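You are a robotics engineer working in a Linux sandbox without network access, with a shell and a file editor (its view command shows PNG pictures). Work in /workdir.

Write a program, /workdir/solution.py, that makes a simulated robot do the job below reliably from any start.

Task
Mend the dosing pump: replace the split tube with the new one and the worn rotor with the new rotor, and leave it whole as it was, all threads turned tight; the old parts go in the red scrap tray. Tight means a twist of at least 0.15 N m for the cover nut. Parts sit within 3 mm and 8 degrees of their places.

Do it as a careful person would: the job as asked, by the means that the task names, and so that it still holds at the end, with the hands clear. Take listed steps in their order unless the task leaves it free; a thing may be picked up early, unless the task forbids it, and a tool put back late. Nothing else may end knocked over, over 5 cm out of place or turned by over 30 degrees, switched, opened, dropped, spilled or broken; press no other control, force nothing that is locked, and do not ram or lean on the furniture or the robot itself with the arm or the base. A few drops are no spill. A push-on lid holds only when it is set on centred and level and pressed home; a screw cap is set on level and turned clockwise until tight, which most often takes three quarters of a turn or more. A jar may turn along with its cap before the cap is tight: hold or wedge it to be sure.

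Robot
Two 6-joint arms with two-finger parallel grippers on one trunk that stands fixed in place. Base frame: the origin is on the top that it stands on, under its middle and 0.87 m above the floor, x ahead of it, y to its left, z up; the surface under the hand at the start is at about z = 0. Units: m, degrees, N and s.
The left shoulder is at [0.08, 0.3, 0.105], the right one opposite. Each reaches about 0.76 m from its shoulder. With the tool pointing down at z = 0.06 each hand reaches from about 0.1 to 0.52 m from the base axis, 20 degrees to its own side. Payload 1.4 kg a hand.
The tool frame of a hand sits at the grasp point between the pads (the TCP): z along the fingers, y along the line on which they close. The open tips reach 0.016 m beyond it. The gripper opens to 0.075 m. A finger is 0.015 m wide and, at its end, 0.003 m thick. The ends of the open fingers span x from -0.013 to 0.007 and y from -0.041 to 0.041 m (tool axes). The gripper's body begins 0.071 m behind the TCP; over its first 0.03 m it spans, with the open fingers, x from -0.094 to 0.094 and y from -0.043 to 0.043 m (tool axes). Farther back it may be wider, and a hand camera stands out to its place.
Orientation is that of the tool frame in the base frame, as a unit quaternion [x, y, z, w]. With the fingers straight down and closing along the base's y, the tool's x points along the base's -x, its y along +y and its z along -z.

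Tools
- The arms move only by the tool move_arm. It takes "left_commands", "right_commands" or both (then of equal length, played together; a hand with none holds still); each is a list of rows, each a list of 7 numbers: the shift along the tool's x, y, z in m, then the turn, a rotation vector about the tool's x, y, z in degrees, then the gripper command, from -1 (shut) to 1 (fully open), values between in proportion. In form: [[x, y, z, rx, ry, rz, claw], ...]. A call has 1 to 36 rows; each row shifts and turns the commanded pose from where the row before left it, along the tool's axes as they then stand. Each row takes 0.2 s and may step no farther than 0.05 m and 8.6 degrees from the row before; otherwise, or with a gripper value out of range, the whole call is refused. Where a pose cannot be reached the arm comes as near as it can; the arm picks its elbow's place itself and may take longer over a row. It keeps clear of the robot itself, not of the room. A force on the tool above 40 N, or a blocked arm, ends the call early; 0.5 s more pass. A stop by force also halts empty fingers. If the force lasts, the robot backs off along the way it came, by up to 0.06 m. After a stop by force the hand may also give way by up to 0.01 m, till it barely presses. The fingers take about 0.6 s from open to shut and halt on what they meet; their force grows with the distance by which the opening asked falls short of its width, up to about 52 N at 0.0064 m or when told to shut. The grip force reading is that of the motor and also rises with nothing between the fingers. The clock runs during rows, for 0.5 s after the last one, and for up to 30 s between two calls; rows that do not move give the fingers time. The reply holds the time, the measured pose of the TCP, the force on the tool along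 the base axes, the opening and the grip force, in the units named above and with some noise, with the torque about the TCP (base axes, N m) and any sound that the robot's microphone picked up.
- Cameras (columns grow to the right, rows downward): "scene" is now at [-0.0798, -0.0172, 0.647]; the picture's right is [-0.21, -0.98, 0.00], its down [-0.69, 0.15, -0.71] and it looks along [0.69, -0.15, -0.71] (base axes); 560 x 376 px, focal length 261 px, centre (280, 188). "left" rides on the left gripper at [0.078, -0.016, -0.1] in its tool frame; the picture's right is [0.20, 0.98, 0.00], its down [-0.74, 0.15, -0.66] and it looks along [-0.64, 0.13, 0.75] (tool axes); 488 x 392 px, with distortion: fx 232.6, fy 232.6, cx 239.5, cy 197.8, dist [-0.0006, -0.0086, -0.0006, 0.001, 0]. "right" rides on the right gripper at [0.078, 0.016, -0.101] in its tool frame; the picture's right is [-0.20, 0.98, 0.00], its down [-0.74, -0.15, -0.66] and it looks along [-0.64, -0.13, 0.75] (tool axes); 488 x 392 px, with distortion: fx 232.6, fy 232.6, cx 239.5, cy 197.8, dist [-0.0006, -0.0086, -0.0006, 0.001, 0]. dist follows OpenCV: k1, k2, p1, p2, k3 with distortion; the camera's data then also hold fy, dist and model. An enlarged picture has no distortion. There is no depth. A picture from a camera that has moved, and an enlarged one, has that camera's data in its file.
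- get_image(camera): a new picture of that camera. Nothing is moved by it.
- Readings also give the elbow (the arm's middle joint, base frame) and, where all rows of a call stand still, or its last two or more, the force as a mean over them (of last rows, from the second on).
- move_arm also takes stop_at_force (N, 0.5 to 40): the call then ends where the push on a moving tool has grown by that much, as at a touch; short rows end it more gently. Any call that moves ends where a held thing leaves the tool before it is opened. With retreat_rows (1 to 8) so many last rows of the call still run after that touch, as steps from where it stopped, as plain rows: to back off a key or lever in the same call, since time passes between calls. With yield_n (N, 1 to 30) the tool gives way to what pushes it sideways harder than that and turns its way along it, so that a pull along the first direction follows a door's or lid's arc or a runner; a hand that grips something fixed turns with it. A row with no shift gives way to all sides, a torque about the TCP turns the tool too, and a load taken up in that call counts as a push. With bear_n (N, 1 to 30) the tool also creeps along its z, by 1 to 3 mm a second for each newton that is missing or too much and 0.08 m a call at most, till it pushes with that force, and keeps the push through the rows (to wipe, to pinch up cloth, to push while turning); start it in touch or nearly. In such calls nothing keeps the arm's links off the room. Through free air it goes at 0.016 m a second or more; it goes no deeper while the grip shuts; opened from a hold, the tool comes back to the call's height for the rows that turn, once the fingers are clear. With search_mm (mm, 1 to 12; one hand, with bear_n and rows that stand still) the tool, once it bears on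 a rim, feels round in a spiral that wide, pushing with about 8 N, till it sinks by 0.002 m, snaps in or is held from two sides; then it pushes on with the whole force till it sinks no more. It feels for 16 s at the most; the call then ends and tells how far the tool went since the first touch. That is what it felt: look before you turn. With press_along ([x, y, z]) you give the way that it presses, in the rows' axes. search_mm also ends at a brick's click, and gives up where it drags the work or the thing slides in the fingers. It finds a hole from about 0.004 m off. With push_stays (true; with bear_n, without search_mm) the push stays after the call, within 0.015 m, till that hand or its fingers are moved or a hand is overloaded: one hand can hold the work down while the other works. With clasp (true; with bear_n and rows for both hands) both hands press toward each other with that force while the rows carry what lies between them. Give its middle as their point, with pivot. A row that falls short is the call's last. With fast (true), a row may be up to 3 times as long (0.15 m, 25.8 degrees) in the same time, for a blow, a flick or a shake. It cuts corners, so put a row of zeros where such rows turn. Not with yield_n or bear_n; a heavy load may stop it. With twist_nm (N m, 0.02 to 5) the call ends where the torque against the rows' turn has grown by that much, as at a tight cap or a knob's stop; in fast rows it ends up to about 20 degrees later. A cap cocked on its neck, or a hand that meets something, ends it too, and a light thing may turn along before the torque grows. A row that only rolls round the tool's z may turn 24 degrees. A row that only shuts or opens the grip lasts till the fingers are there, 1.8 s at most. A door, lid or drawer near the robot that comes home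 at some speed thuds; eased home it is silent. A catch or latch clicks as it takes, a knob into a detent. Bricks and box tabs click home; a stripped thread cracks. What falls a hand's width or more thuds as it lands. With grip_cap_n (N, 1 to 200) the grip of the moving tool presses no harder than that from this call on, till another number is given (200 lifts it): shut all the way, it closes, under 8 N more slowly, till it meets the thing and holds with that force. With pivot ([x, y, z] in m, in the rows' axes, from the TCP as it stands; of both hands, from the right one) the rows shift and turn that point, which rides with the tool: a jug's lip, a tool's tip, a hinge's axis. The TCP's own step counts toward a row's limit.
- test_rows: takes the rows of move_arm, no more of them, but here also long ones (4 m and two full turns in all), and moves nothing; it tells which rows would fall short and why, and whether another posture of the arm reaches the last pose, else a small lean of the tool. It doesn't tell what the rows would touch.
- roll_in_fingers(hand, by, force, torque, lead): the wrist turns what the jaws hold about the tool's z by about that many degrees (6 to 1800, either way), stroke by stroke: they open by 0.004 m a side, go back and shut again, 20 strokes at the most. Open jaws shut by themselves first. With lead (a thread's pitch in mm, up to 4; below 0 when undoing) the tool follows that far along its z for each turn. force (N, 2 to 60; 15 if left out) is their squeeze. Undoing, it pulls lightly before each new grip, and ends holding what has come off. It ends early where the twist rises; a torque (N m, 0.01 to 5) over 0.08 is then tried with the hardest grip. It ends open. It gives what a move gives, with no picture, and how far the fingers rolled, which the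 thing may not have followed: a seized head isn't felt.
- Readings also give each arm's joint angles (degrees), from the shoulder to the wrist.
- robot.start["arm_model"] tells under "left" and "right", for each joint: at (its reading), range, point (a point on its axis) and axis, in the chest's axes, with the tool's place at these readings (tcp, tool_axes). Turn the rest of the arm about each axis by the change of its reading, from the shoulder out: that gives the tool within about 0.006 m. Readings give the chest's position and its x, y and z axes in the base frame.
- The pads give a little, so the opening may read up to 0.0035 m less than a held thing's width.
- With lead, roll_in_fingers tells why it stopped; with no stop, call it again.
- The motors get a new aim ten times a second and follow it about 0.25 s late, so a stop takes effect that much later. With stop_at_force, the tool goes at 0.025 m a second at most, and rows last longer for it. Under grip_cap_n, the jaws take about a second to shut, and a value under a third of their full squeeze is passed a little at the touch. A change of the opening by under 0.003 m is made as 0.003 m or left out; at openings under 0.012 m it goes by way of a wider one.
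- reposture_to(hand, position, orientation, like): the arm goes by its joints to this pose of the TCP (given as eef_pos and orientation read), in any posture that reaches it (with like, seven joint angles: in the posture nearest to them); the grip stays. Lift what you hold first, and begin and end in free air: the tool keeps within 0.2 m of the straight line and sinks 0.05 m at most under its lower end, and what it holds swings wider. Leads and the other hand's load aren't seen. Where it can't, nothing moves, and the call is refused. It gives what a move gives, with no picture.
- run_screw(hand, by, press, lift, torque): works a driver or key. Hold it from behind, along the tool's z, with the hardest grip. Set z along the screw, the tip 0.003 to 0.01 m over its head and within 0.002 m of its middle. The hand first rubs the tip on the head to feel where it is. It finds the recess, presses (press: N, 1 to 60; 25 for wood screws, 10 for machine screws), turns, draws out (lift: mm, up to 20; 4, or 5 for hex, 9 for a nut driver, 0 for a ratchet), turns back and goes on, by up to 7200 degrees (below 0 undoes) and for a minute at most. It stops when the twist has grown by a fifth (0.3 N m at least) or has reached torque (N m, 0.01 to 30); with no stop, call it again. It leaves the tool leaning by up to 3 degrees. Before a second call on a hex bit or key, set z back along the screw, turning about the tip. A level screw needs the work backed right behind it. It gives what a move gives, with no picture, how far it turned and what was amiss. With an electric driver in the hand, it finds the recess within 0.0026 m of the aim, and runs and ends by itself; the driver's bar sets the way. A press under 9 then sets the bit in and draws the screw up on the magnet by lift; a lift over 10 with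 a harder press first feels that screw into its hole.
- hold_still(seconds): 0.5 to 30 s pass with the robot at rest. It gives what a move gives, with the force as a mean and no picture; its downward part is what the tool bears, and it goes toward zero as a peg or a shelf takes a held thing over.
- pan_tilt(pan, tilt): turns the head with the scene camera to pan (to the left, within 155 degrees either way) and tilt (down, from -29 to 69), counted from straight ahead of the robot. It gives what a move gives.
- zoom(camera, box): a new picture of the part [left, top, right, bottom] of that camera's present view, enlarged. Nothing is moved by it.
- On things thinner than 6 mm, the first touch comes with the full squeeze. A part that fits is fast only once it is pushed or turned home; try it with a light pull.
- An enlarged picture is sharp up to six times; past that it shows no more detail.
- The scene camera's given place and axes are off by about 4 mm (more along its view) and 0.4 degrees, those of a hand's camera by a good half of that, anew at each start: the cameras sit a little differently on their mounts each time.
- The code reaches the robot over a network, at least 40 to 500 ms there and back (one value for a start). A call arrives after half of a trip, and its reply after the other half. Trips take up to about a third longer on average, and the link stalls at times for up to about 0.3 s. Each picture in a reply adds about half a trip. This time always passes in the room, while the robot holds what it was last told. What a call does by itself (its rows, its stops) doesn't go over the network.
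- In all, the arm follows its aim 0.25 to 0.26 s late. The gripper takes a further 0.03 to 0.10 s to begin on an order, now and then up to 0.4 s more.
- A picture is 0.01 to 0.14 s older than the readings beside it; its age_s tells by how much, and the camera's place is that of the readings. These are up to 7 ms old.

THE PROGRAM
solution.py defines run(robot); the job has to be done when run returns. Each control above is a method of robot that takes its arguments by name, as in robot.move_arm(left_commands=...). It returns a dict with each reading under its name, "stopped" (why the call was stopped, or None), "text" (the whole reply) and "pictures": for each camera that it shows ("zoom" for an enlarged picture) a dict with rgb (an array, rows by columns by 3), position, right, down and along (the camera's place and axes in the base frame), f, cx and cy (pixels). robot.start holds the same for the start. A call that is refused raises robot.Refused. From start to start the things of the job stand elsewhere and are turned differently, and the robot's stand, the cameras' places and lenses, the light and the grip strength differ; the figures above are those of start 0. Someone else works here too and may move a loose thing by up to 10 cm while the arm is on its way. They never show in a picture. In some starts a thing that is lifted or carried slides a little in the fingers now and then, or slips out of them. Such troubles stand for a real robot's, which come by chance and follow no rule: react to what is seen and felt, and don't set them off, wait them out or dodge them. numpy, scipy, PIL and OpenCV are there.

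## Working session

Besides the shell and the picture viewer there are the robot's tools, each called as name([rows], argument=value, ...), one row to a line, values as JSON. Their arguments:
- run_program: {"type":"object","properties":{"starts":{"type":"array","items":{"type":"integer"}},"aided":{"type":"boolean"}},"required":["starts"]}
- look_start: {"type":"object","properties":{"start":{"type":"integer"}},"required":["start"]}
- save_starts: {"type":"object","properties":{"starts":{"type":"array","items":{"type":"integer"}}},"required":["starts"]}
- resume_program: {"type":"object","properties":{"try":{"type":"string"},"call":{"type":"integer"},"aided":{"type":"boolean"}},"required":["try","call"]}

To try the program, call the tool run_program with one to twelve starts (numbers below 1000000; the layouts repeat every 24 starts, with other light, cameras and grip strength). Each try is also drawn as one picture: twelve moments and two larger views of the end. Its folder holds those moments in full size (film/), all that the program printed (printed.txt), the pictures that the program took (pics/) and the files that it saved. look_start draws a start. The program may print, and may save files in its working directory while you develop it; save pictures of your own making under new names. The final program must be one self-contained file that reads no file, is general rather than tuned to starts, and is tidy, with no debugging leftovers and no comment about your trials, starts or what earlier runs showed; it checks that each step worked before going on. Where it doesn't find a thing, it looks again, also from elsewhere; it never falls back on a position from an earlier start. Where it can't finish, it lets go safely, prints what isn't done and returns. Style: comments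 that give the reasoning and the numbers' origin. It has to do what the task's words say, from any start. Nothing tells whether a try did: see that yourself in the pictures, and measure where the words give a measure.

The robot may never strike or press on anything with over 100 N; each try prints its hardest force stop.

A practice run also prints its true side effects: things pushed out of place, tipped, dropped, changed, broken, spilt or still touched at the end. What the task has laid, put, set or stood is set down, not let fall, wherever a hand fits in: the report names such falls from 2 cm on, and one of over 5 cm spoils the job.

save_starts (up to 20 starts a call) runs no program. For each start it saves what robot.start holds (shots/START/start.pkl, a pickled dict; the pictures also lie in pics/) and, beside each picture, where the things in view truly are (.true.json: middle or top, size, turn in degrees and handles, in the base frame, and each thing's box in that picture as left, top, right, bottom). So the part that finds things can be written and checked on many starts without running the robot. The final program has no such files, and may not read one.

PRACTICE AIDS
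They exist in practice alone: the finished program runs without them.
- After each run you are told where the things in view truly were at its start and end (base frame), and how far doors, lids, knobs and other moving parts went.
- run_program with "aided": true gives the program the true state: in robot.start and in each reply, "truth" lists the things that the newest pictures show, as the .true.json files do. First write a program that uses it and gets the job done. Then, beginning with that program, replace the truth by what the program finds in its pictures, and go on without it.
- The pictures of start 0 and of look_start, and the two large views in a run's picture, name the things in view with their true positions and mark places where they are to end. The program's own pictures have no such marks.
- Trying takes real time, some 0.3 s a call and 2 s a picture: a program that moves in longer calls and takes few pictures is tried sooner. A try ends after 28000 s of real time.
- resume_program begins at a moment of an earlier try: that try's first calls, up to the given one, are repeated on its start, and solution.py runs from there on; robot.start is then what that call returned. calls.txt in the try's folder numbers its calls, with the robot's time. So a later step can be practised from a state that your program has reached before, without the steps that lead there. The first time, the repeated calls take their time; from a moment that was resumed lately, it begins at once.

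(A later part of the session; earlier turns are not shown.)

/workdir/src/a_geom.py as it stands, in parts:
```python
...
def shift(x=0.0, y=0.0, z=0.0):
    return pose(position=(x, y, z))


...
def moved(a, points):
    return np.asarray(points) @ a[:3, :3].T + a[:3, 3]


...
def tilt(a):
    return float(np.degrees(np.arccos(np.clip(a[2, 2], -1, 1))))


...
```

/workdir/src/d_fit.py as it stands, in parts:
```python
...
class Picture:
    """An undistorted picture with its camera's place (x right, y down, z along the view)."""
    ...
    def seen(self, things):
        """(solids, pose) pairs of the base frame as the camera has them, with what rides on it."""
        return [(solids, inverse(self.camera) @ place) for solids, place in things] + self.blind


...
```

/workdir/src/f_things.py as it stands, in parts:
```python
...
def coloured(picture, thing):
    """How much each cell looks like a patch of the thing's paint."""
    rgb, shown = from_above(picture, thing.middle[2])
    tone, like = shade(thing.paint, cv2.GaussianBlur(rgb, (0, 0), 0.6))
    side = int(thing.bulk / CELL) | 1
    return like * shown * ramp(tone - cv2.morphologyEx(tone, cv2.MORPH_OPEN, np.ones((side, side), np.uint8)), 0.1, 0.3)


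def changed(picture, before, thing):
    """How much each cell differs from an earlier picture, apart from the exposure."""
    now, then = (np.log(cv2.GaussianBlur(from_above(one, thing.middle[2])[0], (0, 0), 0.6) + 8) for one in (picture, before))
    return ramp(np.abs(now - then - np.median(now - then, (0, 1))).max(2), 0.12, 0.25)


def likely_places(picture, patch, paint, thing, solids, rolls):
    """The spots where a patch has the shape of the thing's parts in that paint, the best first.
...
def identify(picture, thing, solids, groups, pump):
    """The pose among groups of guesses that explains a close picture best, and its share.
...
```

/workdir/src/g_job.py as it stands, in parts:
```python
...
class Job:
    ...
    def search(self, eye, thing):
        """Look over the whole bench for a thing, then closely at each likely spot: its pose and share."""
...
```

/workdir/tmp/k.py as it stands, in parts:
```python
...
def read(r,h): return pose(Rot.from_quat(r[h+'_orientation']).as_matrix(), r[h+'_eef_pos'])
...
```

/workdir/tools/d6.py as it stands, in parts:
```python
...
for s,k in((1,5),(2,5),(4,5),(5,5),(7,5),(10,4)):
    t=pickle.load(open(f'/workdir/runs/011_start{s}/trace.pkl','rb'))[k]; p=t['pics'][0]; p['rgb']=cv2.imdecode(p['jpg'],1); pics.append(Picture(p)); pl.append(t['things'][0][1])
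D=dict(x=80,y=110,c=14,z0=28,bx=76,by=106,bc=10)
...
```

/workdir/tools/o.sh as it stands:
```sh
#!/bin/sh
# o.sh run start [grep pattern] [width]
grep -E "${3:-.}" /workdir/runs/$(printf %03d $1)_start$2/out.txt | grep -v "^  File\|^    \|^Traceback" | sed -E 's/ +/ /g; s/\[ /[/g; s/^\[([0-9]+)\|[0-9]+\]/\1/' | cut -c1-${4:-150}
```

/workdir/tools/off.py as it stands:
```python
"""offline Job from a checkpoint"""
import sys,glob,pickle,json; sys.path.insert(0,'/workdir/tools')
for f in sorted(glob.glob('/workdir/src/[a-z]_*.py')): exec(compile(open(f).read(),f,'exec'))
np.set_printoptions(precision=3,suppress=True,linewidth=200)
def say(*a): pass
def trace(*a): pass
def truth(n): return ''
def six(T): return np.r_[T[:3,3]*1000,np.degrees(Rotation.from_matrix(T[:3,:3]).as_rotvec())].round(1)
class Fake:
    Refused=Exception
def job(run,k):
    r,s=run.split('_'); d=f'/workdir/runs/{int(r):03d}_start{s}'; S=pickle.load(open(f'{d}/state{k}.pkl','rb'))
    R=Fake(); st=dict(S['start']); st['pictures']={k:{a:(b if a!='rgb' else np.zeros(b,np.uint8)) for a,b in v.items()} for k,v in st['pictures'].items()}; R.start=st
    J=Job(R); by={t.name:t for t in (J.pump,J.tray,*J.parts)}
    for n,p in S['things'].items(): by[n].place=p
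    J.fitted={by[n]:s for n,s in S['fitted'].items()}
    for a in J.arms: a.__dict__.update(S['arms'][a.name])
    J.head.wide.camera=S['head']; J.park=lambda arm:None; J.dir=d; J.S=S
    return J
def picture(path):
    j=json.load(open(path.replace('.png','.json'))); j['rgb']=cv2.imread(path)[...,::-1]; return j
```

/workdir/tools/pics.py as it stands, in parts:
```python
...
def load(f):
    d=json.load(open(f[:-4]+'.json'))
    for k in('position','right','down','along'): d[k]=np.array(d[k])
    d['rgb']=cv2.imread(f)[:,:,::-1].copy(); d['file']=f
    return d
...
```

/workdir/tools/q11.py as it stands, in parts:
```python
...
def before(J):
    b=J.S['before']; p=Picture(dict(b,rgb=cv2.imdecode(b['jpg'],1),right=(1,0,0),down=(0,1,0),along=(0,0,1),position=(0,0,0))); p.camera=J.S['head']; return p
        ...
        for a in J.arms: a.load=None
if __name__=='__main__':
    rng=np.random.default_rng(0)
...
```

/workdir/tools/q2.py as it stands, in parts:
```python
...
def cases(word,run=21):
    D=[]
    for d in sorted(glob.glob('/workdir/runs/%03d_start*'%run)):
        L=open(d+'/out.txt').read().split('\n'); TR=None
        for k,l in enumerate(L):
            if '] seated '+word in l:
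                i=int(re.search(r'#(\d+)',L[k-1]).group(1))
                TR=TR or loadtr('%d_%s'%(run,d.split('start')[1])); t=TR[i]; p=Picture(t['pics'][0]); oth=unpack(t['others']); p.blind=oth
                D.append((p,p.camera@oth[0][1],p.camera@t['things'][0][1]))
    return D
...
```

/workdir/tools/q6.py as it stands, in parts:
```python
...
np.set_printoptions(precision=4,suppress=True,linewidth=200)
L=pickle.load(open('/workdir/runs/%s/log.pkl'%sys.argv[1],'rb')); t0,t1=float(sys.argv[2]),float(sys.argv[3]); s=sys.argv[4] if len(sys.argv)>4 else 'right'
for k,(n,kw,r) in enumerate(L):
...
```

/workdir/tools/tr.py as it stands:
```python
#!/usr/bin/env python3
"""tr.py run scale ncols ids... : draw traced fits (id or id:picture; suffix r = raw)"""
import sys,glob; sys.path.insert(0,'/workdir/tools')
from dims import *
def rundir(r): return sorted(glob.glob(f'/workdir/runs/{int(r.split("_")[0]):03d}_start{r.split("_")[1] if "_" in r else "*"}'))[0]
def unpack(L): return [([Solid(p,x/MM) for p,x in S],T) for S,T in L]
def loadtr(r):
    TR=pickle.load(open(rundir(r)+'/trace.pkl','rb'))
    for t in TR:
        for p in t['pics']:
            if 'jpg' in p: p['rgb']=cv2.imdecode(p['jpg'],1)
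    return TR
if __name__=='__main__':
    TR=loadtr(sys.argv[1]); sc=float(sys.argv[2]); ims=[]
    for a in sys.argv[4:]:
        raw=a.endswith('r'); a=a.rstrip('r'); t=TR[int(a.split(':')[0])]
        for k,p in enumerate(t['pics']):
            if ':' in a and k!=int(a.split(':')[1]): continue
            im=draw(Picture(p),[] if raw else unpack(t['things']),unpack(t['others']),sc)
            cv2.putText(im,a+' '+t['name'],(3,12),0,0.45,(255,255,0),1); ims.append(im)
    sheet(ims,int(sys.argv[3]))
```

run_program(starts=[73,96,99,103,106,97,98,101,102,104,105,107], aided=true)

```text
start 73: the program ran to its end; ended at 459 s after 224 calls; force stops 0; side effects: none; picture: runs/026_start73/film.png
truly, at the start (base frame, m): dosing pump middle [0.364, -0.018, 0.051], turned -105.0 degrees; new tube middle [0.391, 0.214, 0.021], turned 144.0 degrees; new rotor middle [0.268, 0.255, 0.016], turned -53.0 degrees; pump cover middle [0.374, -0.02, 0.069], turned -105.0 degrees; cover nut middle [0.37, -0.019, 0.1], turned -105.0 degrees; split tube middle [0.354, -0.015, 0.063], turned -105.0 degrees; worn rotor middle [0.37, -0.019, 0.058], turned -105.0 degrees; red scrap tray top [0.399, -0.257, 0.004], turned -88.0 degrees; scrap tray middle [0.399, -0.257, 0.016], turned -88.0 degrees; spares tray middle [0.381, 0.252, 0.006], turned -97.0 degrees; pump leaflet middle [0.753, 0.066, 0.133], turned -108.0 degrees
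truly, at the end (base frame, m): dosing pump middle [0.364, -0.018, 0.051], turned -105.0 degrees; new tube middle [0.391, 0.214, 0.021], turned 144.0 degrees; new rotor middle [0.268, 0.255, 0.016], turned -53.0 degrees; pump cover middle [0.375, -0.02, 0.069], turned -105.0 degrees; cover nut middle [0.406, -0.111, 0.013], turned -77.0 degrees; split tube middle [0.354, -0.015, 0.063], turned -105.0 degrees; worn rotor middle [0.37, -0.019, 0.058], turned -105.0 degrees; red scrap tray top [0.399, -0.257, 0.004], turned -88.0 degrees; spares tray middle [0.381, 0.252, 0.006], turned -97.0 degrees; scrap tray middle [0.399, -0.257, 0.016], turned -88.0 degrees
Stopped: the cover nut is out of reach. Not done: take the nut off, take the cover off, scrap the worn rotor, scrap the split tube, fit the new tube, fit the new rotor, put the cover on, put the nut on, tighten the nut.

start 96: the program ran to its end; ended at 887 s after 602 calls; force stops 0; side effects: none; picture: runs/026_start96/film.png
truly, at the start (base frame, m): dosing pump middle [0.334, -0.061, 0.051], turned -63.0 degrees; new tube middle [0.363, 0.189, 0.021], turned -17.0 degrees; new rotor middle [0.267, 0.274, 0.016], turned -123.0 degrees; pump cover middle [0.344, -0.056, 0.069], turned -63.0 degrees; cover nut middle [0.34, -0.058, 0.1], turned -63.0 degrees; split tube middle [0.325, -0.066, 0.063], turned -63.0 degrees; worn rotor middle [0.34, -0.058, 0.058], turned -63.0 degrees; red scrap tray top [0.435, -0.29, 0.004], turned -107.0 degrees; scrap tray middle [0.435, -0.29, 0.016], turned -107.0 degrees; spares tray middle [0.347, 0.194, 0.006], turned -91.0 degrees; pump leaflet middle [0.772, 0.038, 0.133], turned -103.0 degrees
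truly, at the end (base frame, m): dosing pump middle [0.334, -0.061, 0.051], turned -63.0 degrees; new tube middle [0.325, -0.066, 0.063], turned -64.0 degrees; new rotor middle [0.34, -0.058, 0.058], turned 117.0 degrees; pump cover middle [0.343, -0.057, 0.069], turned -63.0 degrees; cover nut middle [0.34, -0.058, 0.1], turned -95.0 degrees; split tube middle [0.405, -0.283, 0.021], turned 70.0 degrees; worn rotor middle [0.492, -0.309, 0.016], turned 69.0 degrees; red scrap tray top [0.435, -0.29, 0.004], turned -107.0 degrees; scrap tray middle [0.435, -0.29, 0.016], turned -107.0 degrees; spares tray middle [0.347, 0.194, 0.006], turned -91.0 degrees
The pump is mended, and the old parts are in the scrap tray.

start 99: the program ran to its end; ended at 2520 s after 644 calls; force stops 0; side effects: pump tube old was dropped, not set down; picture: runs/026_start99/film.png
truly, at the start (base frame, m): dosing pump middle [0.364, -0.062, 0.051], turned -93.0 degrees; new tube middle [0.391, 0.171, 0.021], turned 32.0 degrees; new rotor middle [0.422, 0.291, 0.016], turned 155.0 degrees; pump cover middle [0.374, -0.063, 0.069], turned -93.0 degrees; cover nut middle [0.37, -0.063, 0.1], turned -93.0 degrees; split tube middle [0.353, -0.062, 0.063], turned -93.0 degrees; worn rotor middle [0.37, -0.063, 0.058], turned -93.0 degrees; red scrap tray top [0.436, -0.287, 0.004], turned -88.0 degrees; scrap tray middle [0.436, -0.287, 0.016], turned -88.0 degrees; spares tray middle [0.346, 0.201, 0.006], turned -98.0 degrees; pump leaflet middle [0.698, 0.022, 0.133], turned -95.0 degrees
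truly, at the end (base frame, m): dosing pump middle [0.364, -0.062, 0.051], turned -93.0 degrees; new tube middle [0.354, -0.062, 0.063], turned -94.0 degrees; new rotor middle [0.37, -0.063, 0.058], turned 86.0 degrees; pump cover middle [0.374, -0.175, 0.029], turned 142.0 degrees; cover nut middle [0.282, -0.239, 0.009], turned 26.0 degrees; split tube middle [0.404, -0.29, 0.021], turned 101.0 degrees; worn rotor middle [0.499, -0.29, 0.016], turned -80.0 degrees; red scrap tray top [0.436, -0.288, 0.004], turned -88.0 degrees; scrap tray middle [0.436, -0.288, 0.016], turned -88.0 degrees; spares tray middle [0.346, 0.201, 0.006], turned -98.0 degrees
Stopped: the pump cover is out of reach. Not done: put the cover on, put the nut on, tighten the nut.

start 103: the program ran to its end; ended at 950 s after 688 calls; force stops 0; side effects: none; picture: runs/026_start103/film.png
truly, at the start (base frame, m): dosing pump middle [0.224, -0.065, 0.051], turned -55.0 degrees; new tube middle [0.399, 0.257, 0.021], turned 65.0 degrees; new rotor middle [0.286, 0.168, 0.016], turned -136.0 degrees; pump cover middle [0.233, -0.059, 0.069], turned -55.0 degrees; cover nut middle [0.229, -0.062, 0.1], turned -55.0 degrees; split tube middle [0.216, -0.071, 0.063], turned -55.0 degrees; worn rotor middle [0.229, -0.062, 0.058], turned -55.0 degrees; red scrap tray top [0.415, -0.283, 0.004], turned -94.0 degrees; scrap tray middle [0.415, -0.283, 0.016], turned -94.0 degrees; spares tray middle [0.368, 0.212, 0.006], turned -91.0 degrees; pump leaflet middle [0.669, -0.135, 0.133], turned -89.0 degrees
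truly, at the end (base frame, m): dosing pump middle [0.22, -0.065, 0.051], turned -57.0 degrees; new tube middle [0.212, -0.07, 0.063], turned -57.0 degrees; new rotor middle [0.225, -0.062, 0.058], turned 123.0 degrees; pump cover middle [0.229, -0.059, 0.069], turned -57.0 degrees; cover nut middle [0.225, -0.061, 0.1], turned -141.0 degrees; split tube middle [0.385, -0.284, 0.021], turned 91.0 degrees; worn rotor middle [0.476, -0.289, 0.016], turned 92.0 degrees; red scrap tray top [0.415, -0.283, 0.004], turned -94.0 degrees; scrap tray middle [0.415, -0.283, 0.016], turned -94.0 degrees; spares tray middle [0.367, 0.212, 0.006], turned -91.0 degrees
The pump is mended, and the old parts are in the scrap tray.

start 106: the program ran to its end; ended at 1340 s after 900 calls; force stops 1, the hardest at 40 N; side effects: none; picture: runs/026_start106/film.png
truly, at the start (base frame, m): dosing pump middle [0.391, -0.026, 0.051], turned -70.0 degrees; new tube middle [0.349, 0.217, 0.021], turned 57.0 degrees; new rotor middle [0.477, 0.201, 0.016], turned 110.0 degrees; pump cover middle [0.401, -0.022, 0.069], turned -70.0 degrees; cover nut middle [0.396, -0.023, 0.1], turned -70.0 degrees; split tube middle [0.381, -0.029, 0.063], turned -70.0 degrees; worn rotor middle [0.396, -0.023, 0.058], turned -70.0 degrees; red scrap tray top [0.345, -0.255, 0.004], turned -79.0 degrees; spares tray middle [0.378, 0.231, 0.006], turned -84.0 degrees; scrap tray middle [0.345, -0.255, 0.016], turned -79.0 degrees; pump leaflet middle [0.717, 0.068, 0.133], turned -101.0 degrees
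truly, at the end (base frame, m): dosing pump middle [0.391, -0.026, 0.051], turned -70.0 degrees; new tube middle [0.381, -0.03, 0.063], turned -70.0 degrees; new rotor middle [0.396, -0.023, 0.058], turned 110.0 degrees; pump cover middle [0.4, -0.023, 0.069], turned -70.0 degrees; cover nut middle [0.396, -0.024, 0.1], turned 8.0 degrees; split tube middle [0.331, -0.259, 0.021], turned -180.0 degrees; worn rotor middle [0.405, -0.245, 0.016], turned 90.0 degrees; red scrap tray top [0.345, -0.255, 0.004], turned -79.0 degrees; scrap tray middle [0.345, -0.255, 0.016], turned -79.0 degrees; spares tray middle [0.378, 0.231, 0.006], turned -84.0 degrees
The pump is mended, and the old parts are in the scrap tray.

start 97: the program ran to its end; ended at 1107 s after 790 calls; force stops 0; side effects: none; picture: runs/026_start97/film.png
truly, at the start (base frame, m): dosing pump middle [0.364, -0.018, 0.051], turned -105.0 degrees; new tube middle [0.391, 0.214, 0.021], turned 144.0 degrees; new rotor middle [0.268, 0.255, 0.016], turned -53.0 degrees; pump cover middle [0.374, -0.02, 0.069], turned -105.0 degrees; cover nut middle [0.37, -0.019, 0.1], turned -105.0 degrees; split tube middle [0.354, -0.015, 0.063], turned -105.0 degrees; worn rotor middle [0.37, -0.019, 0.058], turned -105.0 degrees; red scrap tray top [0.399, -0.257, 0.004], turned -88.0 degrees; scrap tray middle [0.399, -0.257, 0.016], turned -88.0 degrees; spares tray middle [0.381, 0.252, 0.006], turned -97.0 degrees; pump leaflet middle [0.753, 0.066, 0.133], turned -108.0 degrees
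truly, at the end (base frame, m): dosing pump middle [0.364, -0.018, 0.051], turned -105.0 degrees; new tube middle [0.355, -0.016, 0.063], turned -105.0 degrees; new rotor middle [0.37, -0.02, 0.058], turned -105.0 degrees; pump cover middle [0.375, -0.02, 0.069], turned -105.0 degrees; cover nut middle [0.37, -0.019, 0.1], turned 51.0 degrees; split tube middle [0.369, -0.259, 0.021], turned 108.0 degrees; worn rotor middle [0.459, -0.253, 0.014], turned -74.0 degrees; red scrap tray top [0.399, -0.257, 0.004], turned -88.0 degrees; spares tray middle [0.38, 0.252, 0.006], turned -97.0 degrees; scrap tray middle [0.399, -0.257, 0.016], turned -88.0 degrees
The pump is mended, and the old parts are in the scrap tray.

start 98: the program ran to its end; ended at 1075 s after 708 calls; force stops 0; side effects: none; picture: runs/026_start98/film.png
truly, at the start (base frame, m): dosing pump middle [0.311, -0.075, 0.051], turned -60.0 degrees; new tube middle [0.297, 0.185, 0.021], turned 11.0 degrees; new rotor middle [0.393, 0.165, 0.016], turned 39.0 degrees; pump cover middle [0.32, -0.069, 0.069], turned -60.0 degrees; cover nut middle [0.316, -0.072, 0.1], turned -60.0 degrees; split tube middle [0.302, -0.08, 0.063], turned -60.0 degrees; worn rotor middle [0.316, -0.072, 0.058], turned -60.0 degrees; red scrap tray top [0.468, -0.304, 0.004], turned -83.0 degrees; scrap tray middle [0.468, -0.304, 0.016], turned -83.0 degrees; spares tray middle [0.334, 0.211, 0.006], turned -94.0 degrees; pump leaflet middle [0.782, -0.102, 0.133], turned -78.0 degrees
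truly, at the end (base frame, m): dosing pump middle [0.311, -0.074, 0.051], turned -60.0 degrees; new tube middle [0.303, -0.079, 0.063], turned -60.0 degrees; new rotor middle [0.317, -0.072, 0.058], turned -60.0 degrees; pump cover middle [0.321, -0.069, 0.069], turned -60.0 degrees; cover nut middle [0.316, -0.071, 0.1], turned 150.0 degrees; split tube middle [0.5, -0.301, 0.021], turned -84.0 degrees; worn rotor middle [0.411, -0.313, 0.016], turned -85.0 degrees; red scrap tray top [0.468, -0.304, 0.004], turned -83.0 degrees; spares tray middle [0.334, 0.211, 0.006], turned -94.0 degrees; scrap tray middle [0.468, -0.304, 0.016], turned -83.0 degrees
The pump is mended, and the old parts are in the scrap tray.

start 101: the program ran to its end; ended at 1193 s after 602 calls; force stops 0; side effects: none; picture: runs/026_start101/film.png
truly, at the start (base frame, m): dosing pump middle [0.222, -0.012, 0.051], turned -112.0 degrees; new tube middle [0.429, 0.31, 0.021], turned -176.0 degrees; new rotor middle [0.27, 0.202, 0.016], turned -55.0 degrees; pump cover middle [0.232, -0.016, 0.069], turned -112.0 degrees; cover nut middle [0.228, -0.014, 0.1], turned -112.0 degrees; split tube middle [0.213, -0.008, 0.063], turned -112.0 degrees; worn rotor middle [0.228, -0.014, 0.058], turned -112.0 degrees; red scrap tray top [0.486, -0.152, 0.004], turned -67.0 degrees; spares tray middle [0.335, 0.248, 0.006], turned -90.0 degrees; scrap tray middle [0.486, -0.152, 0.016], turned -67.0 degrees; pump leaflet middle [0.748, 0.1, 0.133], turned -94.0 degrees
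truly, at the end (base frame, m): dosing pump middle [0.222, -0.012, 0.051], turned -112.0 degrees; new tube middle [0.213, -0.009, 0.063], turned -113.0 degrees; new rotor middle [0.228, -0.014, 0.058], turned -113.0 degrees; pump cover middle [0.232, -0.016, 0.069], turned -112.0 degrees; cover nut middle [0.228, -0.014, 0.1], turned -69.0 degrees; split tube middle [0.514, -0.142, 0.021], turned -59.0 degrees; worn rotor middle [0.431, -0.177, 0.016], turned 120.0 degrees; red scrap tray top [0.486, -0.152, 0.004], turned -67.0 degrees; spares tray middle [0.335, 0.248, 0.006], turned -90.0 degrees; scrap tray middle [0.486, -0.152, 0.016], turned -67.0 degrees
The pump is mended, and the old parts are in the scrap tray.

start 102: the program ran to its end; ended at 1079 s after 581 calls; force stops 0; side effects: none; picture: runs/026_start102/film.png
truly, at the start (base frame, m): dosing pump middle [0.311, -0.062, 0.051], turned -87.0 degrees; new tube middle [0.331, 0.256, 0.021], turned -89.0 degrees; new rotor middle [0.331, 0.173, 0.016], turned -143.0 degrees; pump cover middle [0.322, -0.061, 0.069], turned -87.0 degrees; cover nut middle [0.317, -0.061, 0.1], turned -87.0 degrees; split tube middle [0.301, -0.062, 0.063], turned -87.0 degrees; worn rotor middle [0.317, -0.061, 0.058], turned -87.0 degrees; red scrap tray top [0.455, -0.285, 0.004], turned -102.0 degrees; scrap tray middle [0.455, -0.285, 0.016], turned -102.0 degrees; spares tray middle [0.298, 0.193, 0.006], turned -89.0 degrees; pump leaflet middle [0.723, 0.034, 0.133], turned -89.0 degrees
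truly, at the end (base frame, m): dosing pump middle [0.311, -0.062, 0.051], turned -87.0 degrees; new tube middle [0.302, -0.062, 0.063], turned -87.0 degrees; new rotor middle [0.318, -0.062, 0.058], turned 93.0 degrees; pump cover middle [0.322, -0.061, 0.069], turned -86.0 degrees; cover nut middle [0.317, -0.061, 0.1], turned 102.0 degrees; split tube middle [0.426, -0.282, 0.021], turned 81.0 degrees; worn rotor middle [0.515, -0.301, 0.016], turned 80.0 degrees; red scrap tray top [0.455, -0.285, 0.004], turned -102.0 degrees; scrap tray middle [0.455, -0.285, 0.016], turned -102.0 degrees; spares tray middle [0.298, 0.193, 0.006], turned -89.0 degrees
The pump is mended, and the old parts are in the scrap tray.

start 104: the program ran to its end; ended at 1131 s after 643 calls; force stops 0; side effects: none; picture: runs/026_start104/film.png
truly, at the start (base frame, m): dosing pump middle [0.279, -0.047, 0.051], turned -79.0 degrees; new tube middle [0.417, 0.203, 0.021], turned -135.0 degrees; new rotor middle [0.291, 0.249, 0.016], turned -109.0 degrees; pump cover middle [0.289, -0.045, 0.069], turned -79.0 degrees; cover nut middle [0.285, -0.046, 0.1], turned -79.0 degrees; split tube middle [0.269, -0.049, 0.063], turned -79.0 degrees; worn rotor middle [0.285, -0.046, 0.058], turned -79.0 degrees; red scrap tray top [0.432, -0.296, 0.004], turned -91.0 degrees; scrap tray middle [0.432, -0.296, 0.016], turned -91.0 degrees; spares tray middle [0.358, 0.22, 0.006], turned -91.0 degrees; pump leaflet middle [0.7, 0.027, 0.133], turned -96.0 degrees
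truly, at the end (base frame, m): dosing pump middle [0.275, -0.046, 0.051], turned -81.0 degrees; new tube middle [0.264, -0.047, 0.063], turned -81.0 degrees; new rotor middle [0.281, -0.045, 0.058], turned 98.0 degrees; pump cover middle [0.285, -0.044, 0.069], turned -81.0 degrees; cover nut middle [0.281, -0.045, 0.1], turned -142.0 degrees; split tube middle [0.399, -0.297, 0.021], turned 100.0 degrees; worn rotor middle [0.492, -0.297, 0.016], turned 98.0 degrees; red scrap tray top [0.432, -0.296, 0.004], turned -91.0 degrees; scrap tray middle [0.432, -0.296, 0.016], turned -91.0 degrees; spares tray middle [0.358, 0.22, 0.006], turned -91.0 degrees
The pump is mended, and the old parts are in the scrap tray.

start 105: the program ran to its end; ended at 1229 s after 707 calls; force stops 0; side effects: none; picture: runs/026_start105/film.png
truly, at the start (base frame, m): dosing pump middle [0.224, 0.004, 0.051], turned -106.0 degrees; new tube middle [0.359, 0.225, 0.021], turned -13.0 degrees; new rotor middle [0.252, 0.258, 0.016], turned 68.0 degrees; pump cover middle [0.234, 0.001, 0.069], turned -106.0 degrees; cover nut middle [0.229, 0.002, 0.1], turned -106.0 degrees; split tube middle [0.214, 0.007, 0.063], turned -106.0 degrees; worn rotor middle [0.229, 0.002, 0.058], turned -106.0 degrees; red scrap tray top [0.355, -0.255, 0.004], turned -96.0 degrees; spares tray middle [0.369, 0.257, 0.006], turned -93.0 degrees; scrap tray middle [0.355, -0.255, 0.016], turned -96.0 degrees; pump leaflet middle [0.749, 0.041, 0.133], turned -69.0 degrees
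truly, at the end (base frame, m): dosing pump middle [0.225, 0.003, 0.051], turned -108.0 degrees; new tube middle [0.216, 0.006, 0.063], turned -108.0 degrees; new rotor middle [0.231, 0.0, 0.058], turned -108.0 degrees; pump cover middle [0.235, -0.001, 0.069], turned -107.0 degrees; cover nut middle [0.231, 0.001, 0.1], turned -53.0 degrees; split tube middle [0.323, -0.247, 0.021], turned -173.0 degrees; worn rotor middle [0.418, -0.262, 0.016], turned 98.0 degrees; red scrap tray top [0.355, -0.255, 0.004], turned -96.0 degrees; spares tray middle [0.369, 0.257, 0.006], turned -93.0 degrees; scrap tray middle [0.355, -0.255, 0.016], turned -96.0 degrees
The pump is mended, and the old parts are in the scrap tray.

start 107: the program ran to its end; ended at 780 s after 368 calls; force stops 1, the hardest at 40 N; side effects: none; picture: runs/026_start107/film.png
truly, at the start (base frame, m): dosing pump middle [0.278, -0.076, 0.051], turned -86.0 degrees; new tube middle [0.469, 0.175, 0.021], turned -163.0 degrees; new rotor middle [0.385, 0.299, 0.016], turned -13.0 degrees; pump cover middle [0.288, -0.075, 0.069], turned -86.0 degrees; cover nut middle [0.284, -0.075, 0.1], turned -86.0 degrees; split tube middle [0.267, -0.077, 0.063], turned -86.0 degrees; worn rotor middle [0.284, -0.075, 0.058], turned -86.0 degrees; red scrap tray top [0.353, -0.316, 0.004], turned -96.0 degrees; scrap tray middle [0.353, -0.316, 0.016], turned -96.0 degrees; spares tray middle [0.376, 0.196, 0.006], turned -89.0 degrees; pump leaflet middle [0.714, 0.038, 0.133], turned -102.0 degrees
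truly, at the end (base frame, m): dosing pump middle [0.279, -0.076, 0.051], turned -85.0 degrees; new tube middle [0.469, 0.175, 0.021], turned -163.0 degrees; new rotor middle [0.385, 0.299, 0.016], turned -13.0 degrees; pump cover middle [0.29, -0.075, 0.069], turned -84.0 degrees; cover nut middle [0.411, -0.194, 0.009], turned 140.0 degrees; split tube middle [0.269, -0.077, 0.063], turned -85.0 degrees; worn rotor middle [0.285, -0.076, 0.058], turned -85.0 degrees; red scrap tray top [0.353, -0.316, 0.004], turned -96.0 degrees; scrap tray middle [0.353, -0.316, 0.016], turned -96.0 degrees; spares tray middle [0.376, 0.196, 0.006], turned -89.0 degrees
Stopped: the cover nut is out of reach. Not done: take the nut off, take the cover off, scrap the worn rotor, scrap the split tube, fit the new tube, fit the new rotor, put the cover on, put the nut on, tighten the nut.
```

```bash
cd /workdir; for s in 73 107 99; do echo "== $s"; tools/o.sh 26 $s "INJECT|LOST|MISSED|CRASH|search|plan|call .*(STOP st|reach)| set " 190 | awk '$1>20' | sed -E 's/ \[[0-9, ]+\] / /; s/< move.*//' | tail -32; done
```

```text
== 73
266 INJECT cover nut 3 21
272 plan cover nut right -152 18 24 0.029 [310. -125. 0. -0. -0. -104.7] True
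277 LOST cover nut ([0.406, -0.111, 0.013], -77.0, 18)
277 MISSED cover nut check_load < carry < set_down 
287 #19 search cover nut 0.62 0.76 ([0.414, -0.099, 0.011], -1, 180) ([0.406, -0.111, 0.013], -77.0, 18)
287 plan cover nut right -108 0 0 0.029 [310. -125. 18. -174.3 -45.1 0. ] False
313 MISSED cover nut sight < reach_round 
323 #22 search cover nut 0.67 0.78 ([0.412, -0.098, 0.017], 80, 90) ([0.406, -0.111, 0.013], -77.0, 18)
323 plan cover nut right -209 24 24 0.018 [316.9 -116.6 14.7 89. 15.9 15.9] False
352 MISSED cover nut sight < reach_round 
363 #25 search cover nut 0.66 0.74 ([0.414, -0.099, 0.011], -1, 180) ([0.406, -0.111, 0.013], -77.0, 18)
363 plan cover nut right -126 12 12 0.029 [310. -125. 18. -174.2 -45.5 0. ] False
393 MISSED cover nut sight < reach_round 
397 call 207 move_arm right hand out of reach, approached as far as the arm can: row 7 (row 7: joint 4 at its end (1 is at the shoulder); short by 0.004 m and 0.0 degrees)
403 #28 search cover nut 0.67 0.76 ([0.412, -0.098, 0.017], 80, 90) ([0.406, -0.111, 0.013], -77.0, 18)
403 plan cover nut right -209 24 24 0.018 [316.9 -116.6 14.7 89. 15.9 15.9] False
431 MISSED cover nut sight < reach_round 
440 #31 search cover nut 0.68 0.77 ([0.411, -0.098, 0.017], 75, 90) ([0.406, -0.111, 0.013], -77.0, 18)
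440 CRASH move:1408 < set_upright:1446 < take_off:1458 < <lambda>:1476 < attempt:1421 < run:1504 Trouble('the cover nut is out of reach')
== 107
171 plan cover nut right -108 12 12 0.029 [193.5 -196.2 20.4 -168.4 -45. -17.4] False
294 call 138 move_arm STOP stopped in row 1 (right hand): the force on the tool passed its limit at 40 N (the readings are from after the stop); the commanded pose is now the measured one
294 MISSED cover nut take 
303 #26 search cover nut 0.62 0.53 ([0.224, -0.159, 0.013], 2, 167) ([0.226, -0.157, 0.014], -72.0, 160)
303 #27 search cover nut 0.62 0.56 ([0.221, -0.158, 0.017], 2, 169) ([0.226, -0.157, 0.014], -72.0, 160)
303 #28 search cover nut 0.55 0.52 ([0.224, -0.16, 0.012], 0, 170) ([0.226, -0.157, 0.014], -72.0, 160)
303 #29 search cover nut 0.51 0.34 ([0.324, -0.085, 0.017], 60, 90) ([0.226, -0.157, 0.014], -72.0, 160)
303 #30 search cover nut 0.5 0.34 ([0.322, -0.092, 0.017], 103, 90) ([0.226, -0.157, 0.014], -72.0, 160)
303 #31 search cover nut 0.49 0.41 ([0.228, -0.107, 0.017], 114, 90) ([0.226, -0.157, 0.014], -72.0, 160)
303 #32 search cover nut 0.48 0.49 ([0.207, -0.1, 0.016], 88, 91) ([0.226, -0.157, 0.014], -72.0, 160)
303 #33 search cover nut 0.48 0.35 ([0.263, -0.245, 0.011], -2, 0) ([0.226, -0.157, 0.014], -72.0, 160)
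303 plan cover nut right 90 16 16 0.029 [193.8 -196.3 20.2 -166.4 -48.3 -14.5] False
449 MISSED None reach_round 
458 plan cover nut right -252 21 21 0.029 [195.1 -199.1 21.2 -165.8 -45.6 -26.5] False
479 MISSED None reach_round 
488 plan cover nut right 90 28 28 0.029 [193.1 -196.4 20.8 -167. -45.9 -21.7] False
532 MISSED cover nut sight < set_down 
541 #49 search cover nut 0.87 0.79 ([0.197, -0.186, 0.011], 0, 180) ([0.199, -0.184, 0.009], -44.0, 180)
541 plan cover nut right 18 0 0 0.029 [195. -195. 18. -89.4 -156.2 0. ] False
605 set cover nut [-1.2 1.6 2. -1.3 -0.2 2.9] ([0.191, -0.189, 0.009], 76.0, 180)
609 plan cover nut left -234 24 49 0.029 [187.9 -191. 19.4 -65. 111.6 -72.5] True
628 call 263 move_arm left hand out of reach, approached as far as the arm can: row 2 (row 2: the arm would meet the robot's body; short by 0.014 m and 1.0 degrees)
629 call 264 move_arm left hand out of reach, approached as far as the arm can: row 1 (row 1: the arm would meet the robot's body; short by 0.012 m and 1.0 degrees)
629 MISSED None reach_round 
631 call 265 move_arm left hand out of reach, approached as far as the arm can: row 9 (row 9: the arm would meet the other arm; short by 0.006 m and 0.0 degrees)
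639 plan cover nut right 0 2 2 0.029 [195. -195.3 18.4 -7.1 -179.7 -3. ] False
683 set cover nut [-1.3 -1.8 3.4 2.2 1.4 -1. ] ([0.194, -0.194, 0.009], 134.0, 180)
688 plan cover nut right 0 0 0 0.029 [367.7 -192.6 18.4 -51.4 -170.8 -0.3] False
728 set cover nut [-0.3 -0.8 4.4 0.6 -0.3 1.9] ([0.364, -0.188, 0.009], 104.0, 180)
733 plan cover nut right 0 1 1 0.029 [412.7 -197.4 18.3 -8.3 -178.5 1.4] False
773 set cover nut [-1.2 0.5 4.1 0.3 0.5 -3.5] ([0.411, -0.194, 0.009], 140.0, 180)
773 CRASH move:1408 < set_upright:1446 < take_off:1458 < <lambda>:1476 < attempt:1421 < run:1504 Trouble('the cover nut is out of reach')
== 99
1767 #108 search new tube 0.45 0.33 ([0.389, 0.052, 0.03], -102, 172) ([0.38, 0.057, 0.038], -40.0, 24)
1767 #109 search new tube 0.45 0.21 ([0.326, -0.05, 0.095], -92, 5) ([0.38, 0.057, 0.038], -40.0, 24)
1767 #110 search new tube 0.45 0.18 ([0.334, -0.051, 0.096], 86, 6) ([0.38, 0.057, 0.038], -40.0, 24)
1767 #111 search new tube 0.36 0.3 ([0.296, -0.045, 0.101], 177, 4) ([0.38, 0.057, 0.038], -40.0, 24)
1767 #112 search new tube 0.36 0.2 ([0.326, -0.043, 0.029], -174, 166) ([0.38, 0.057, 0.038], -40.0, 24)
2004 #113 search new tube 0.47 0.45 ([0.311, -0.038, 0.079], -17, 157) ([0.38, 0.057, 0.038], -40.0, 24)
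2004 #114 search new tube 0.4 0.82 ([0.312, -0.007, 0.083], -80, 165) ([0.38, 0.057, 0.038], -40.0, 24)
2058 plan new tube left 90 30 36 0.026 [233.4 36.9 77.3 98.1 -21.3 -10.4] True
2063 MISSED new tube sight < reach_round 
2070 #117 search new tube 0.55 0.82 ([0.383, 0.054, 0.049], -40, 24) ([0.38, 0.057, 0.038], -40.0, 24)
2070 plan new tube left 0 39 18 0.011 [375.9 -66. 52.1 0.1 -0.2 -93. ] True
2150 plan new rotor left -180 18 18 0.02 [375.9 -66. 52.1 -0.2 -0.1 87. ] True
2166 INJECT new rotor 4 8
2169 LOST new rotor ([0.422, 0.291, 0.016], 155.0, 0)
2169 MISSED new rotor check_load < take 
2176 #138 search new rotor 0.63 0.93 ([0.423, 0.288, 0.027], 155, 1) ([0.422, 0.291, 0.016], 155.0, 0)
2176 plan new rotor left -180 19 18 0.02 [375.9 -66. 52.1 -0.2 -0.1 87. ] True
2247 plan pump cover right -110 0 0 0.038 [375.9 -66. 52.1 0.1 -0.2 -93. ] True
2275 INJECT pump cover 6 9
2279 LOST pump cover ([0.374, -0.175, 0.029], 142.0, 161)
2279 MISSED pump cover check_load < carry < lower_in < insert 
2286 #153 search pump cover 0.74 0.6 ([0.338, -0.052, 0.115], -3, 176) ([0.374, -0.175, 0.029], 142.0, 161)
2286 #154 search pump cover 0.73 0.62 ([0.335, -0.055, 0.073], 88, 179) ([0.374, -0.175, 0.029], 142.0, 161)
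2286 #155 search pump cover 0.57 0.45 ([0.343, -0.087, 0.103], 86, 179) ([0.374, -0.175, 0.029], 142.0, 161)
2286 #156 search pump cover 0.55 0.57 ([0.355, -0.039, 0.089], 88, 178) ([0.374, -0.175, 0.029], 142.0, 161)
2286 #157 search pump cover 0.39 0.33 ([0.411, -0.022, 0.021], -5, 3) ([0.374, -0.175, 0.029], 142.0, 161)
2286 #158 search pump cover 0.39 0.34 ([0.36, -0.105, 0.07], 173, 5) ([0.374, -0.175, 0.029], 142.0, 161)
2286 #159 search pump cover 0.3 0.35 ([0.337, -0.091, 0.024], -93, 0) ([0.374, -0.175, 0.029], 142.0, 161)
2286 #160 search pump cover 0.28 0.41 ([0.32, -0.033, 0.023], 87, 7) ([0.374, -0.175, 0.029], 142.0, 161)
2286 plan pump cover right -190 1 1 0.038 [233.4 -172.8 45.5 -128.9 -123.5 -0.3] False
2510 MISSED None reach_round 
2517 CRASH move:1408 < set_upright:1446 < put_in:1467 < <lambda>:1482 < attempt:1421 < run:1504 Trouble('the pump cover is out of reach')
```

```bash
cd /workdir; ls runs/026_start73/pics | sed -n 1,6p; cat > tools/q12.py <<'P'
"""replay head searches for fallen parts"""
from off import *
import re,time
from multiprocessing import Pool
def cases():
    for dd in sorted(glob.glob('/workdir/runs/02[4-9]_start*')+glob.glob('/workdir/runs/03[0-9]_start*')):
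        try: L=open(dd+'/out.txt').read().split('\n')
        except: continue
        first=False; step=0
        for l in L:
            m=re.search(r'=== STEP (\d)',l)
            if m: step=int(m[1])
            if 'MISSED' in l: first=True
            m=re.search(r'#(\d+) search (\w+ \w+) .*\(\[(.*?)\], (.*?), (\d+)\)$',l)
            if m and first:
                first=False
                if m[2] in sys.argv[1].split(','): yield dd,step,int(m[1]),m[2],np.array(m[3].split(','),float),float(m[4]),int(m[5])
def one(c):
    dd,step,n,name,pos,yaw,tl=c; r=dd.split('/')[-1]; J=job('%d_%s'%(int(r[:3]),r.split('start')[1]),step); t=next(x for x in J.parts if x.name==name)
    T=pickle.load(open(dd+'/trace.pkl','rb'))[n]; q=T['pics'][0]; pic=Picture(dict(q,rgb=cv2.imdecode(q['jpg'],1)))
    log=pickle.load(open(dd+'/log.pkl','rb')); k=next(i for i,(a,kw,rep) in enumerate(log) if a=='zoom' and abs(rep['pictures']['zoom']['f']-q['f'])<1e-6 and abs(rep['pictures']['zoom']['cx']-q['cx'])<1e-6 and abs(rep['pictures']['zoom']['cy']-q['cy'])<1e-6 and log[i-1][0]=='zoom' and rep.get('time',1e9)>30) 
    fs=sorted(glob.glob(dd+'/pics/*zoom*.png')); ov=Picture(picture(fs[sum(a=='zoom' for a,_,_ in log[:k])-1])); ov.camera=J.head.wide.camera
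    t.place=shift(*pos); b=J.S['before']; before=Picture(dict(b,rgb=cv2.imdecode(b['jpg'],1),right=(1,0,0),down=(0,1,0),along=(0,0,1),position=(0,0,0))); before.camera=ov.camera
    spots=list(likely_places(ov,coloured(ov,t),t.paint,t,t.solids,t.rolls))+list(likely_places(ov,changed(ov,before,t),'',t,t.solids,t.rolls))
    groups=max(spots,key=lambda s:s[0])[1]; out=[]
    globals()['say']=lambda *a:out.append(a[1:])
    place,share=identify(pic,t,t.solids,groups,J.pump.place)
    return '%s #%d %s true %s %d | %s %d %.2f %s %s'%(r,n,name,pos,tl,((moved(place,t.middle)-pos)*1000).round(),tilt(place),share,'' if abs(tilt(place)-tl)<30 else 'WRONG',out if abs(tilt(place)-tl)>=30 else '')
if __name__=='__main__':
    cv2.setNumThreads(1)
    for o in Pool(4).imap(one,list(cases())): print(o,flush=True)
P
nproc; cd tools; OMP_NUM_THREADS=1 timeout 560 python3 q12.py "cover nut"
```

```text
000_left.json
000_left.png
000_right.json
000_right.png
000_scene.json
000_scene.png
2
024_start100 #14 cover nut true [ 0.341 -0.123  0.009] 0 | [ 4. -5. -1.] 1 0.83  
024_start103 #15 cover nut true [ 0.316 -0.201  0.041] 0 | [ -2. -10. -10.] 76 0.69 WRONG []
024_start106 #16 cover nut true [ 0.473 -0.184  0.009] 180 | [-9.  2.  2.] 179 0.72  
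024_start106 #29 cover nut true [ 0.467 -0.118  0.014] 90 | [-9.  1.  3.] 90 0.87  
024_start106 #34 cover nut true [ 0.467 -0.118  0.014] 90 | [-7.  1.  1.] 89 0.92  
024_start73 #19 cover nut true [ 0.415 -0.141  0.009] 180 | [ 8. 12.  2.] 179 0.97  
024_start73 #26 cover nut true [ 0.415 -0.141  0.009] 180 | [ 8. 12.  2.] 179 0.97  
024_start73 #33 cover nut true [ 0.415 -0.141  0.009] 180 | [ 8. 12.  2.] 179 0.97  
024_start73 #40 cover nut true [ 0.415 -0.141  0.009] 180 | [ 8. 12.  2.] 179 0.97  
024_start73 #47 cover nut true [ 0.415 -0.141  0.009] 180 | [ 8. 12.  2.] 179 0.97  
024_start73 #54 cover nut true [ 0.415 -0.141  0.009] 180 | [ 8. 12.  2.] 179 0.97  
024_start73 #61 cover nut true [ 0.415 -0.141  0.009] 180 | [ 8. 12.  2.] 179 0.97  
024_start73 #68 cover nut true [ 0.415 -0.141  0.009] 180 | [ 8. 12.  2.] 179 0.99  
024_start73 #75 cover nut true [ 0.415 -0.141  0.009] 180 | [ 8. 12.  2.] 179 0.97  
024_start73 #82 cover nut true [ 0.415 -0.141  0.009] 180 | [ 8. 12.  2.] 179 0.97  
024_start73 #89 cover nut true [ 0.415 -0.141  0.009] 180 | [ 8. 12.  2.] 179 0.97  
024_start73 #96 cover nut true [ 0.415 -0.141  0.009] 180 | [ 8. 12.  2.] 179 0.97  
024_start74 #14 cover nut true [ 0.334 -0.385  0.014] 90 | [-11.   3.   3.] 90 0.89  
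024_start74 #24 cover nut true [ 0.296 -0.31   0.009] 0 | [-10.   3.   2.] 0 0.89  
024_start99 #17 cover nut true [ 0.384 -0.3    0.013] 0 | [ 9. -6.  4.] 1 0.87  multiprocessing.pool.RemoteTraceback: 
"""
Traceback (most recent call last):
  File "/workdir/tools/q12.py", line 28, in one
    return '%s #%d %s true %s %d | %s %d %.2f %s %s'%(r,n,name,pos,tl,((moved(place,t.middle)-pos)*1000).round(),tilt(place),share,'' if abs(tilt(place)-tl)<30 else 'WRONG',out if abs(tilt(place)-tl)>=30 else '')
                                                                        ~~~~~^^^^^^^^^^^^^^^^
  File "/workdir/src/a_geom.py", line 43, in moved
    return np.asarray(points) @ a[:3, :3].T + a[:3, 3]
                                ~^^^^^^^^
TypeError: 'NoneType' object is not subscriptable
"""

The above exception was the direct cause of the following exception:

Traceback (most recent call last):
  File "/workdir/tools/q12.py", line 31, in <module>
    for o in Pool(4).imap(one,list(cases())): print(o,flush=True)
             ~~~~~~~~~~~~^^^^^^^^^^^^^^^^^^^
TypeError: 'NoneType' object is not subscriptable
```

```bash
cd /workdir/tools; python3 - <<'P'
s=open('q12.py').read()
a=s.index("    log=pickle.load"); b=s.index("    groups=max")
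s=s[:a]+"    t.place=shift(*pos)\n    spots=list(likely_places(pic,coloured(pic,t),t.paint,t,t.solids,t.rolls))\n    if not spots: return 'none'\n"+s[b:]
s=s.replace("        first=False; step=0","        first=False; step=0; seen=set()").replace("if m[2] in sys.argv[1].split(','): yield","if m[2] in sys.argv[1].split(',') and m[3] not in seen and not seen.add(m[3]): yield").replace("Pool(4)","Pool(2)").replace("out.append(a[1:])","out.append(a[1:]) if 'shares' in a[0] else 0")
s=s.replace("    return '%s #%d","    if place is None: return r+' nothing'\n    return '%s #%d")
open('q12.py','w').write(s)
P
OMP_NUM_THREADS=1 timeout 560 python3 q12.py "cover nut" | cut -c1-200; python3 tr.py 26_73 0.6 4 19r 19 22 20 ; cp ../tmp/m.png ../tmp/m1.png; python3 tr.py 26_107 0.6 4 26r 26 49r 49; cd ..; python3 - <<'P'
import cv2,numpy as np
I=[cv2.imread('tmp/%s.png'%n) for n in('m1','m')]; w=max(i.shape[1] for i in I)
cv2.imwrite('tmp/m.png',np.vstack([np.pad(i,((0,0),(0,w-i.shape[1]),(0,0))) for i in I]))
P
```

```text
024_start100 #14 cover nut true [ 0.341 -0.123  0.009] 0 | [ 2. -5.  2.] 0 0.78  
024_start103 #15 cover nut true [ 0.316 -0.201  0.041] 0 | [  5. -14. -17.] 93 0.50 WRONG []
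024_start106 #16 cover nut true [ 0.473 -0.184  0.009] 180 | [-9.  2.  2.] 179 0.72  
024_start106 #29 cover nut true [ 0.467 -0.118  0.014] 90 | [-9.  1.  3.] 90 0.87  
024_start73 #19 cover nut true [ 0.415 -0.141  0.009] 180 | [ 8. 12.  2.] 179 0.97  
024_start74 #14 cover nut true [ 0.334 -0.385  0.014] 90 | [-11.   3.   3.] 90 0.88  
024_start74 #24 cover nut true [ 0.296 -0.31   0.009] 0 | [-10.   3.   2.] 0 0.89  
024_start99 #17 cover nut true [ 0.384 -0.3    0.013] 0 | [ 9. -6.  4.] 1 0.87  
026_start102 #14 cover nut true [ 0.322 -0.397  0.009] 0 | [15. 68.  8.] 89 0.39 WRONG []
026_start103 #14 cover nut true [ 0.328 -0.127  0.009] 180 | [-8. -6.  2.] 179 0.90  
026_start103 #23 cover nut true [ 0.351 -0.158  0.014] 90 | [-9. -6.  3.] 90 0.95  
026_start103 #31 cover nut true [ 0.346 -0.164  0.009] 0 | [-9. -6.  2.] 0 0.95  
026_start104 #102 cover nut true [ 0.28  -0.227  0.009] 0 | [5. 6. 2.] 2 0.90  
026_start105 #14 cover nut true [ 0.357 -0.147  0.009] 180 | [3. 5. 2.] 179 0.92  
026_start105 #26 cover nut true [ 0.359 -0.112  0.014] 90 | [3. 5. 3.] 90 0.87  
026_start105 #34 cover nut true [ 0.399 -0.137  0.009] 0 | [4. 4. 2.] 0 0.90  
026_start106 #16 cover nut true [ 0.546 -0.159  0.009] 180 | [-9.  1.  2.] 179 0.99  
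026_start106 #24 cover nut true [ 0.559 -0.161  0.014] 90 | [-11.   1.   3.] 89 0.87  
026_start106 #44 cover nut true [ 0.535 -0.139  0.009] 0 | [-9.  0.  2.] 0 0.92  
026_start107 #14 cover nut true [ 0.227 -0.157  0.014] 158 | [-3. -2.  1.] 168 0.57  
026_start107 #26 cover nut true [ 0.226 -0.157  0.014] 160 | [-2. -2. -1.] 167 0.53  
026_start107 #49 cover nut true [ 0.199 -0.184  0.009] 180 | [-2. -2.  2.] 179 0.81  
026_start73 #19 cover nut true [ 0.406 -0.111  0.013] 18 | [ 8. 12. -2.] 179 0.76 WRONG []
026_start98 #14 cover nut true [ 0.32  -0.317  0.014] 90 | [10.  9. -7.] 90 0.91  
026_start98 #25 cover nut true [ 0.32  -0.316  0.014] 90 | [ 9. 10. -5.] 89 0.92  
026_start98 #35 cover nut true [ 0.314 -0.336  0.009] 0 | [ 7. 13. -1.] 2 0.80  
026_start99 #17 cover nut true [ 0.381 -0.305  0.013] 0 | [ 9. -7.  4.] 1 0.86  
```

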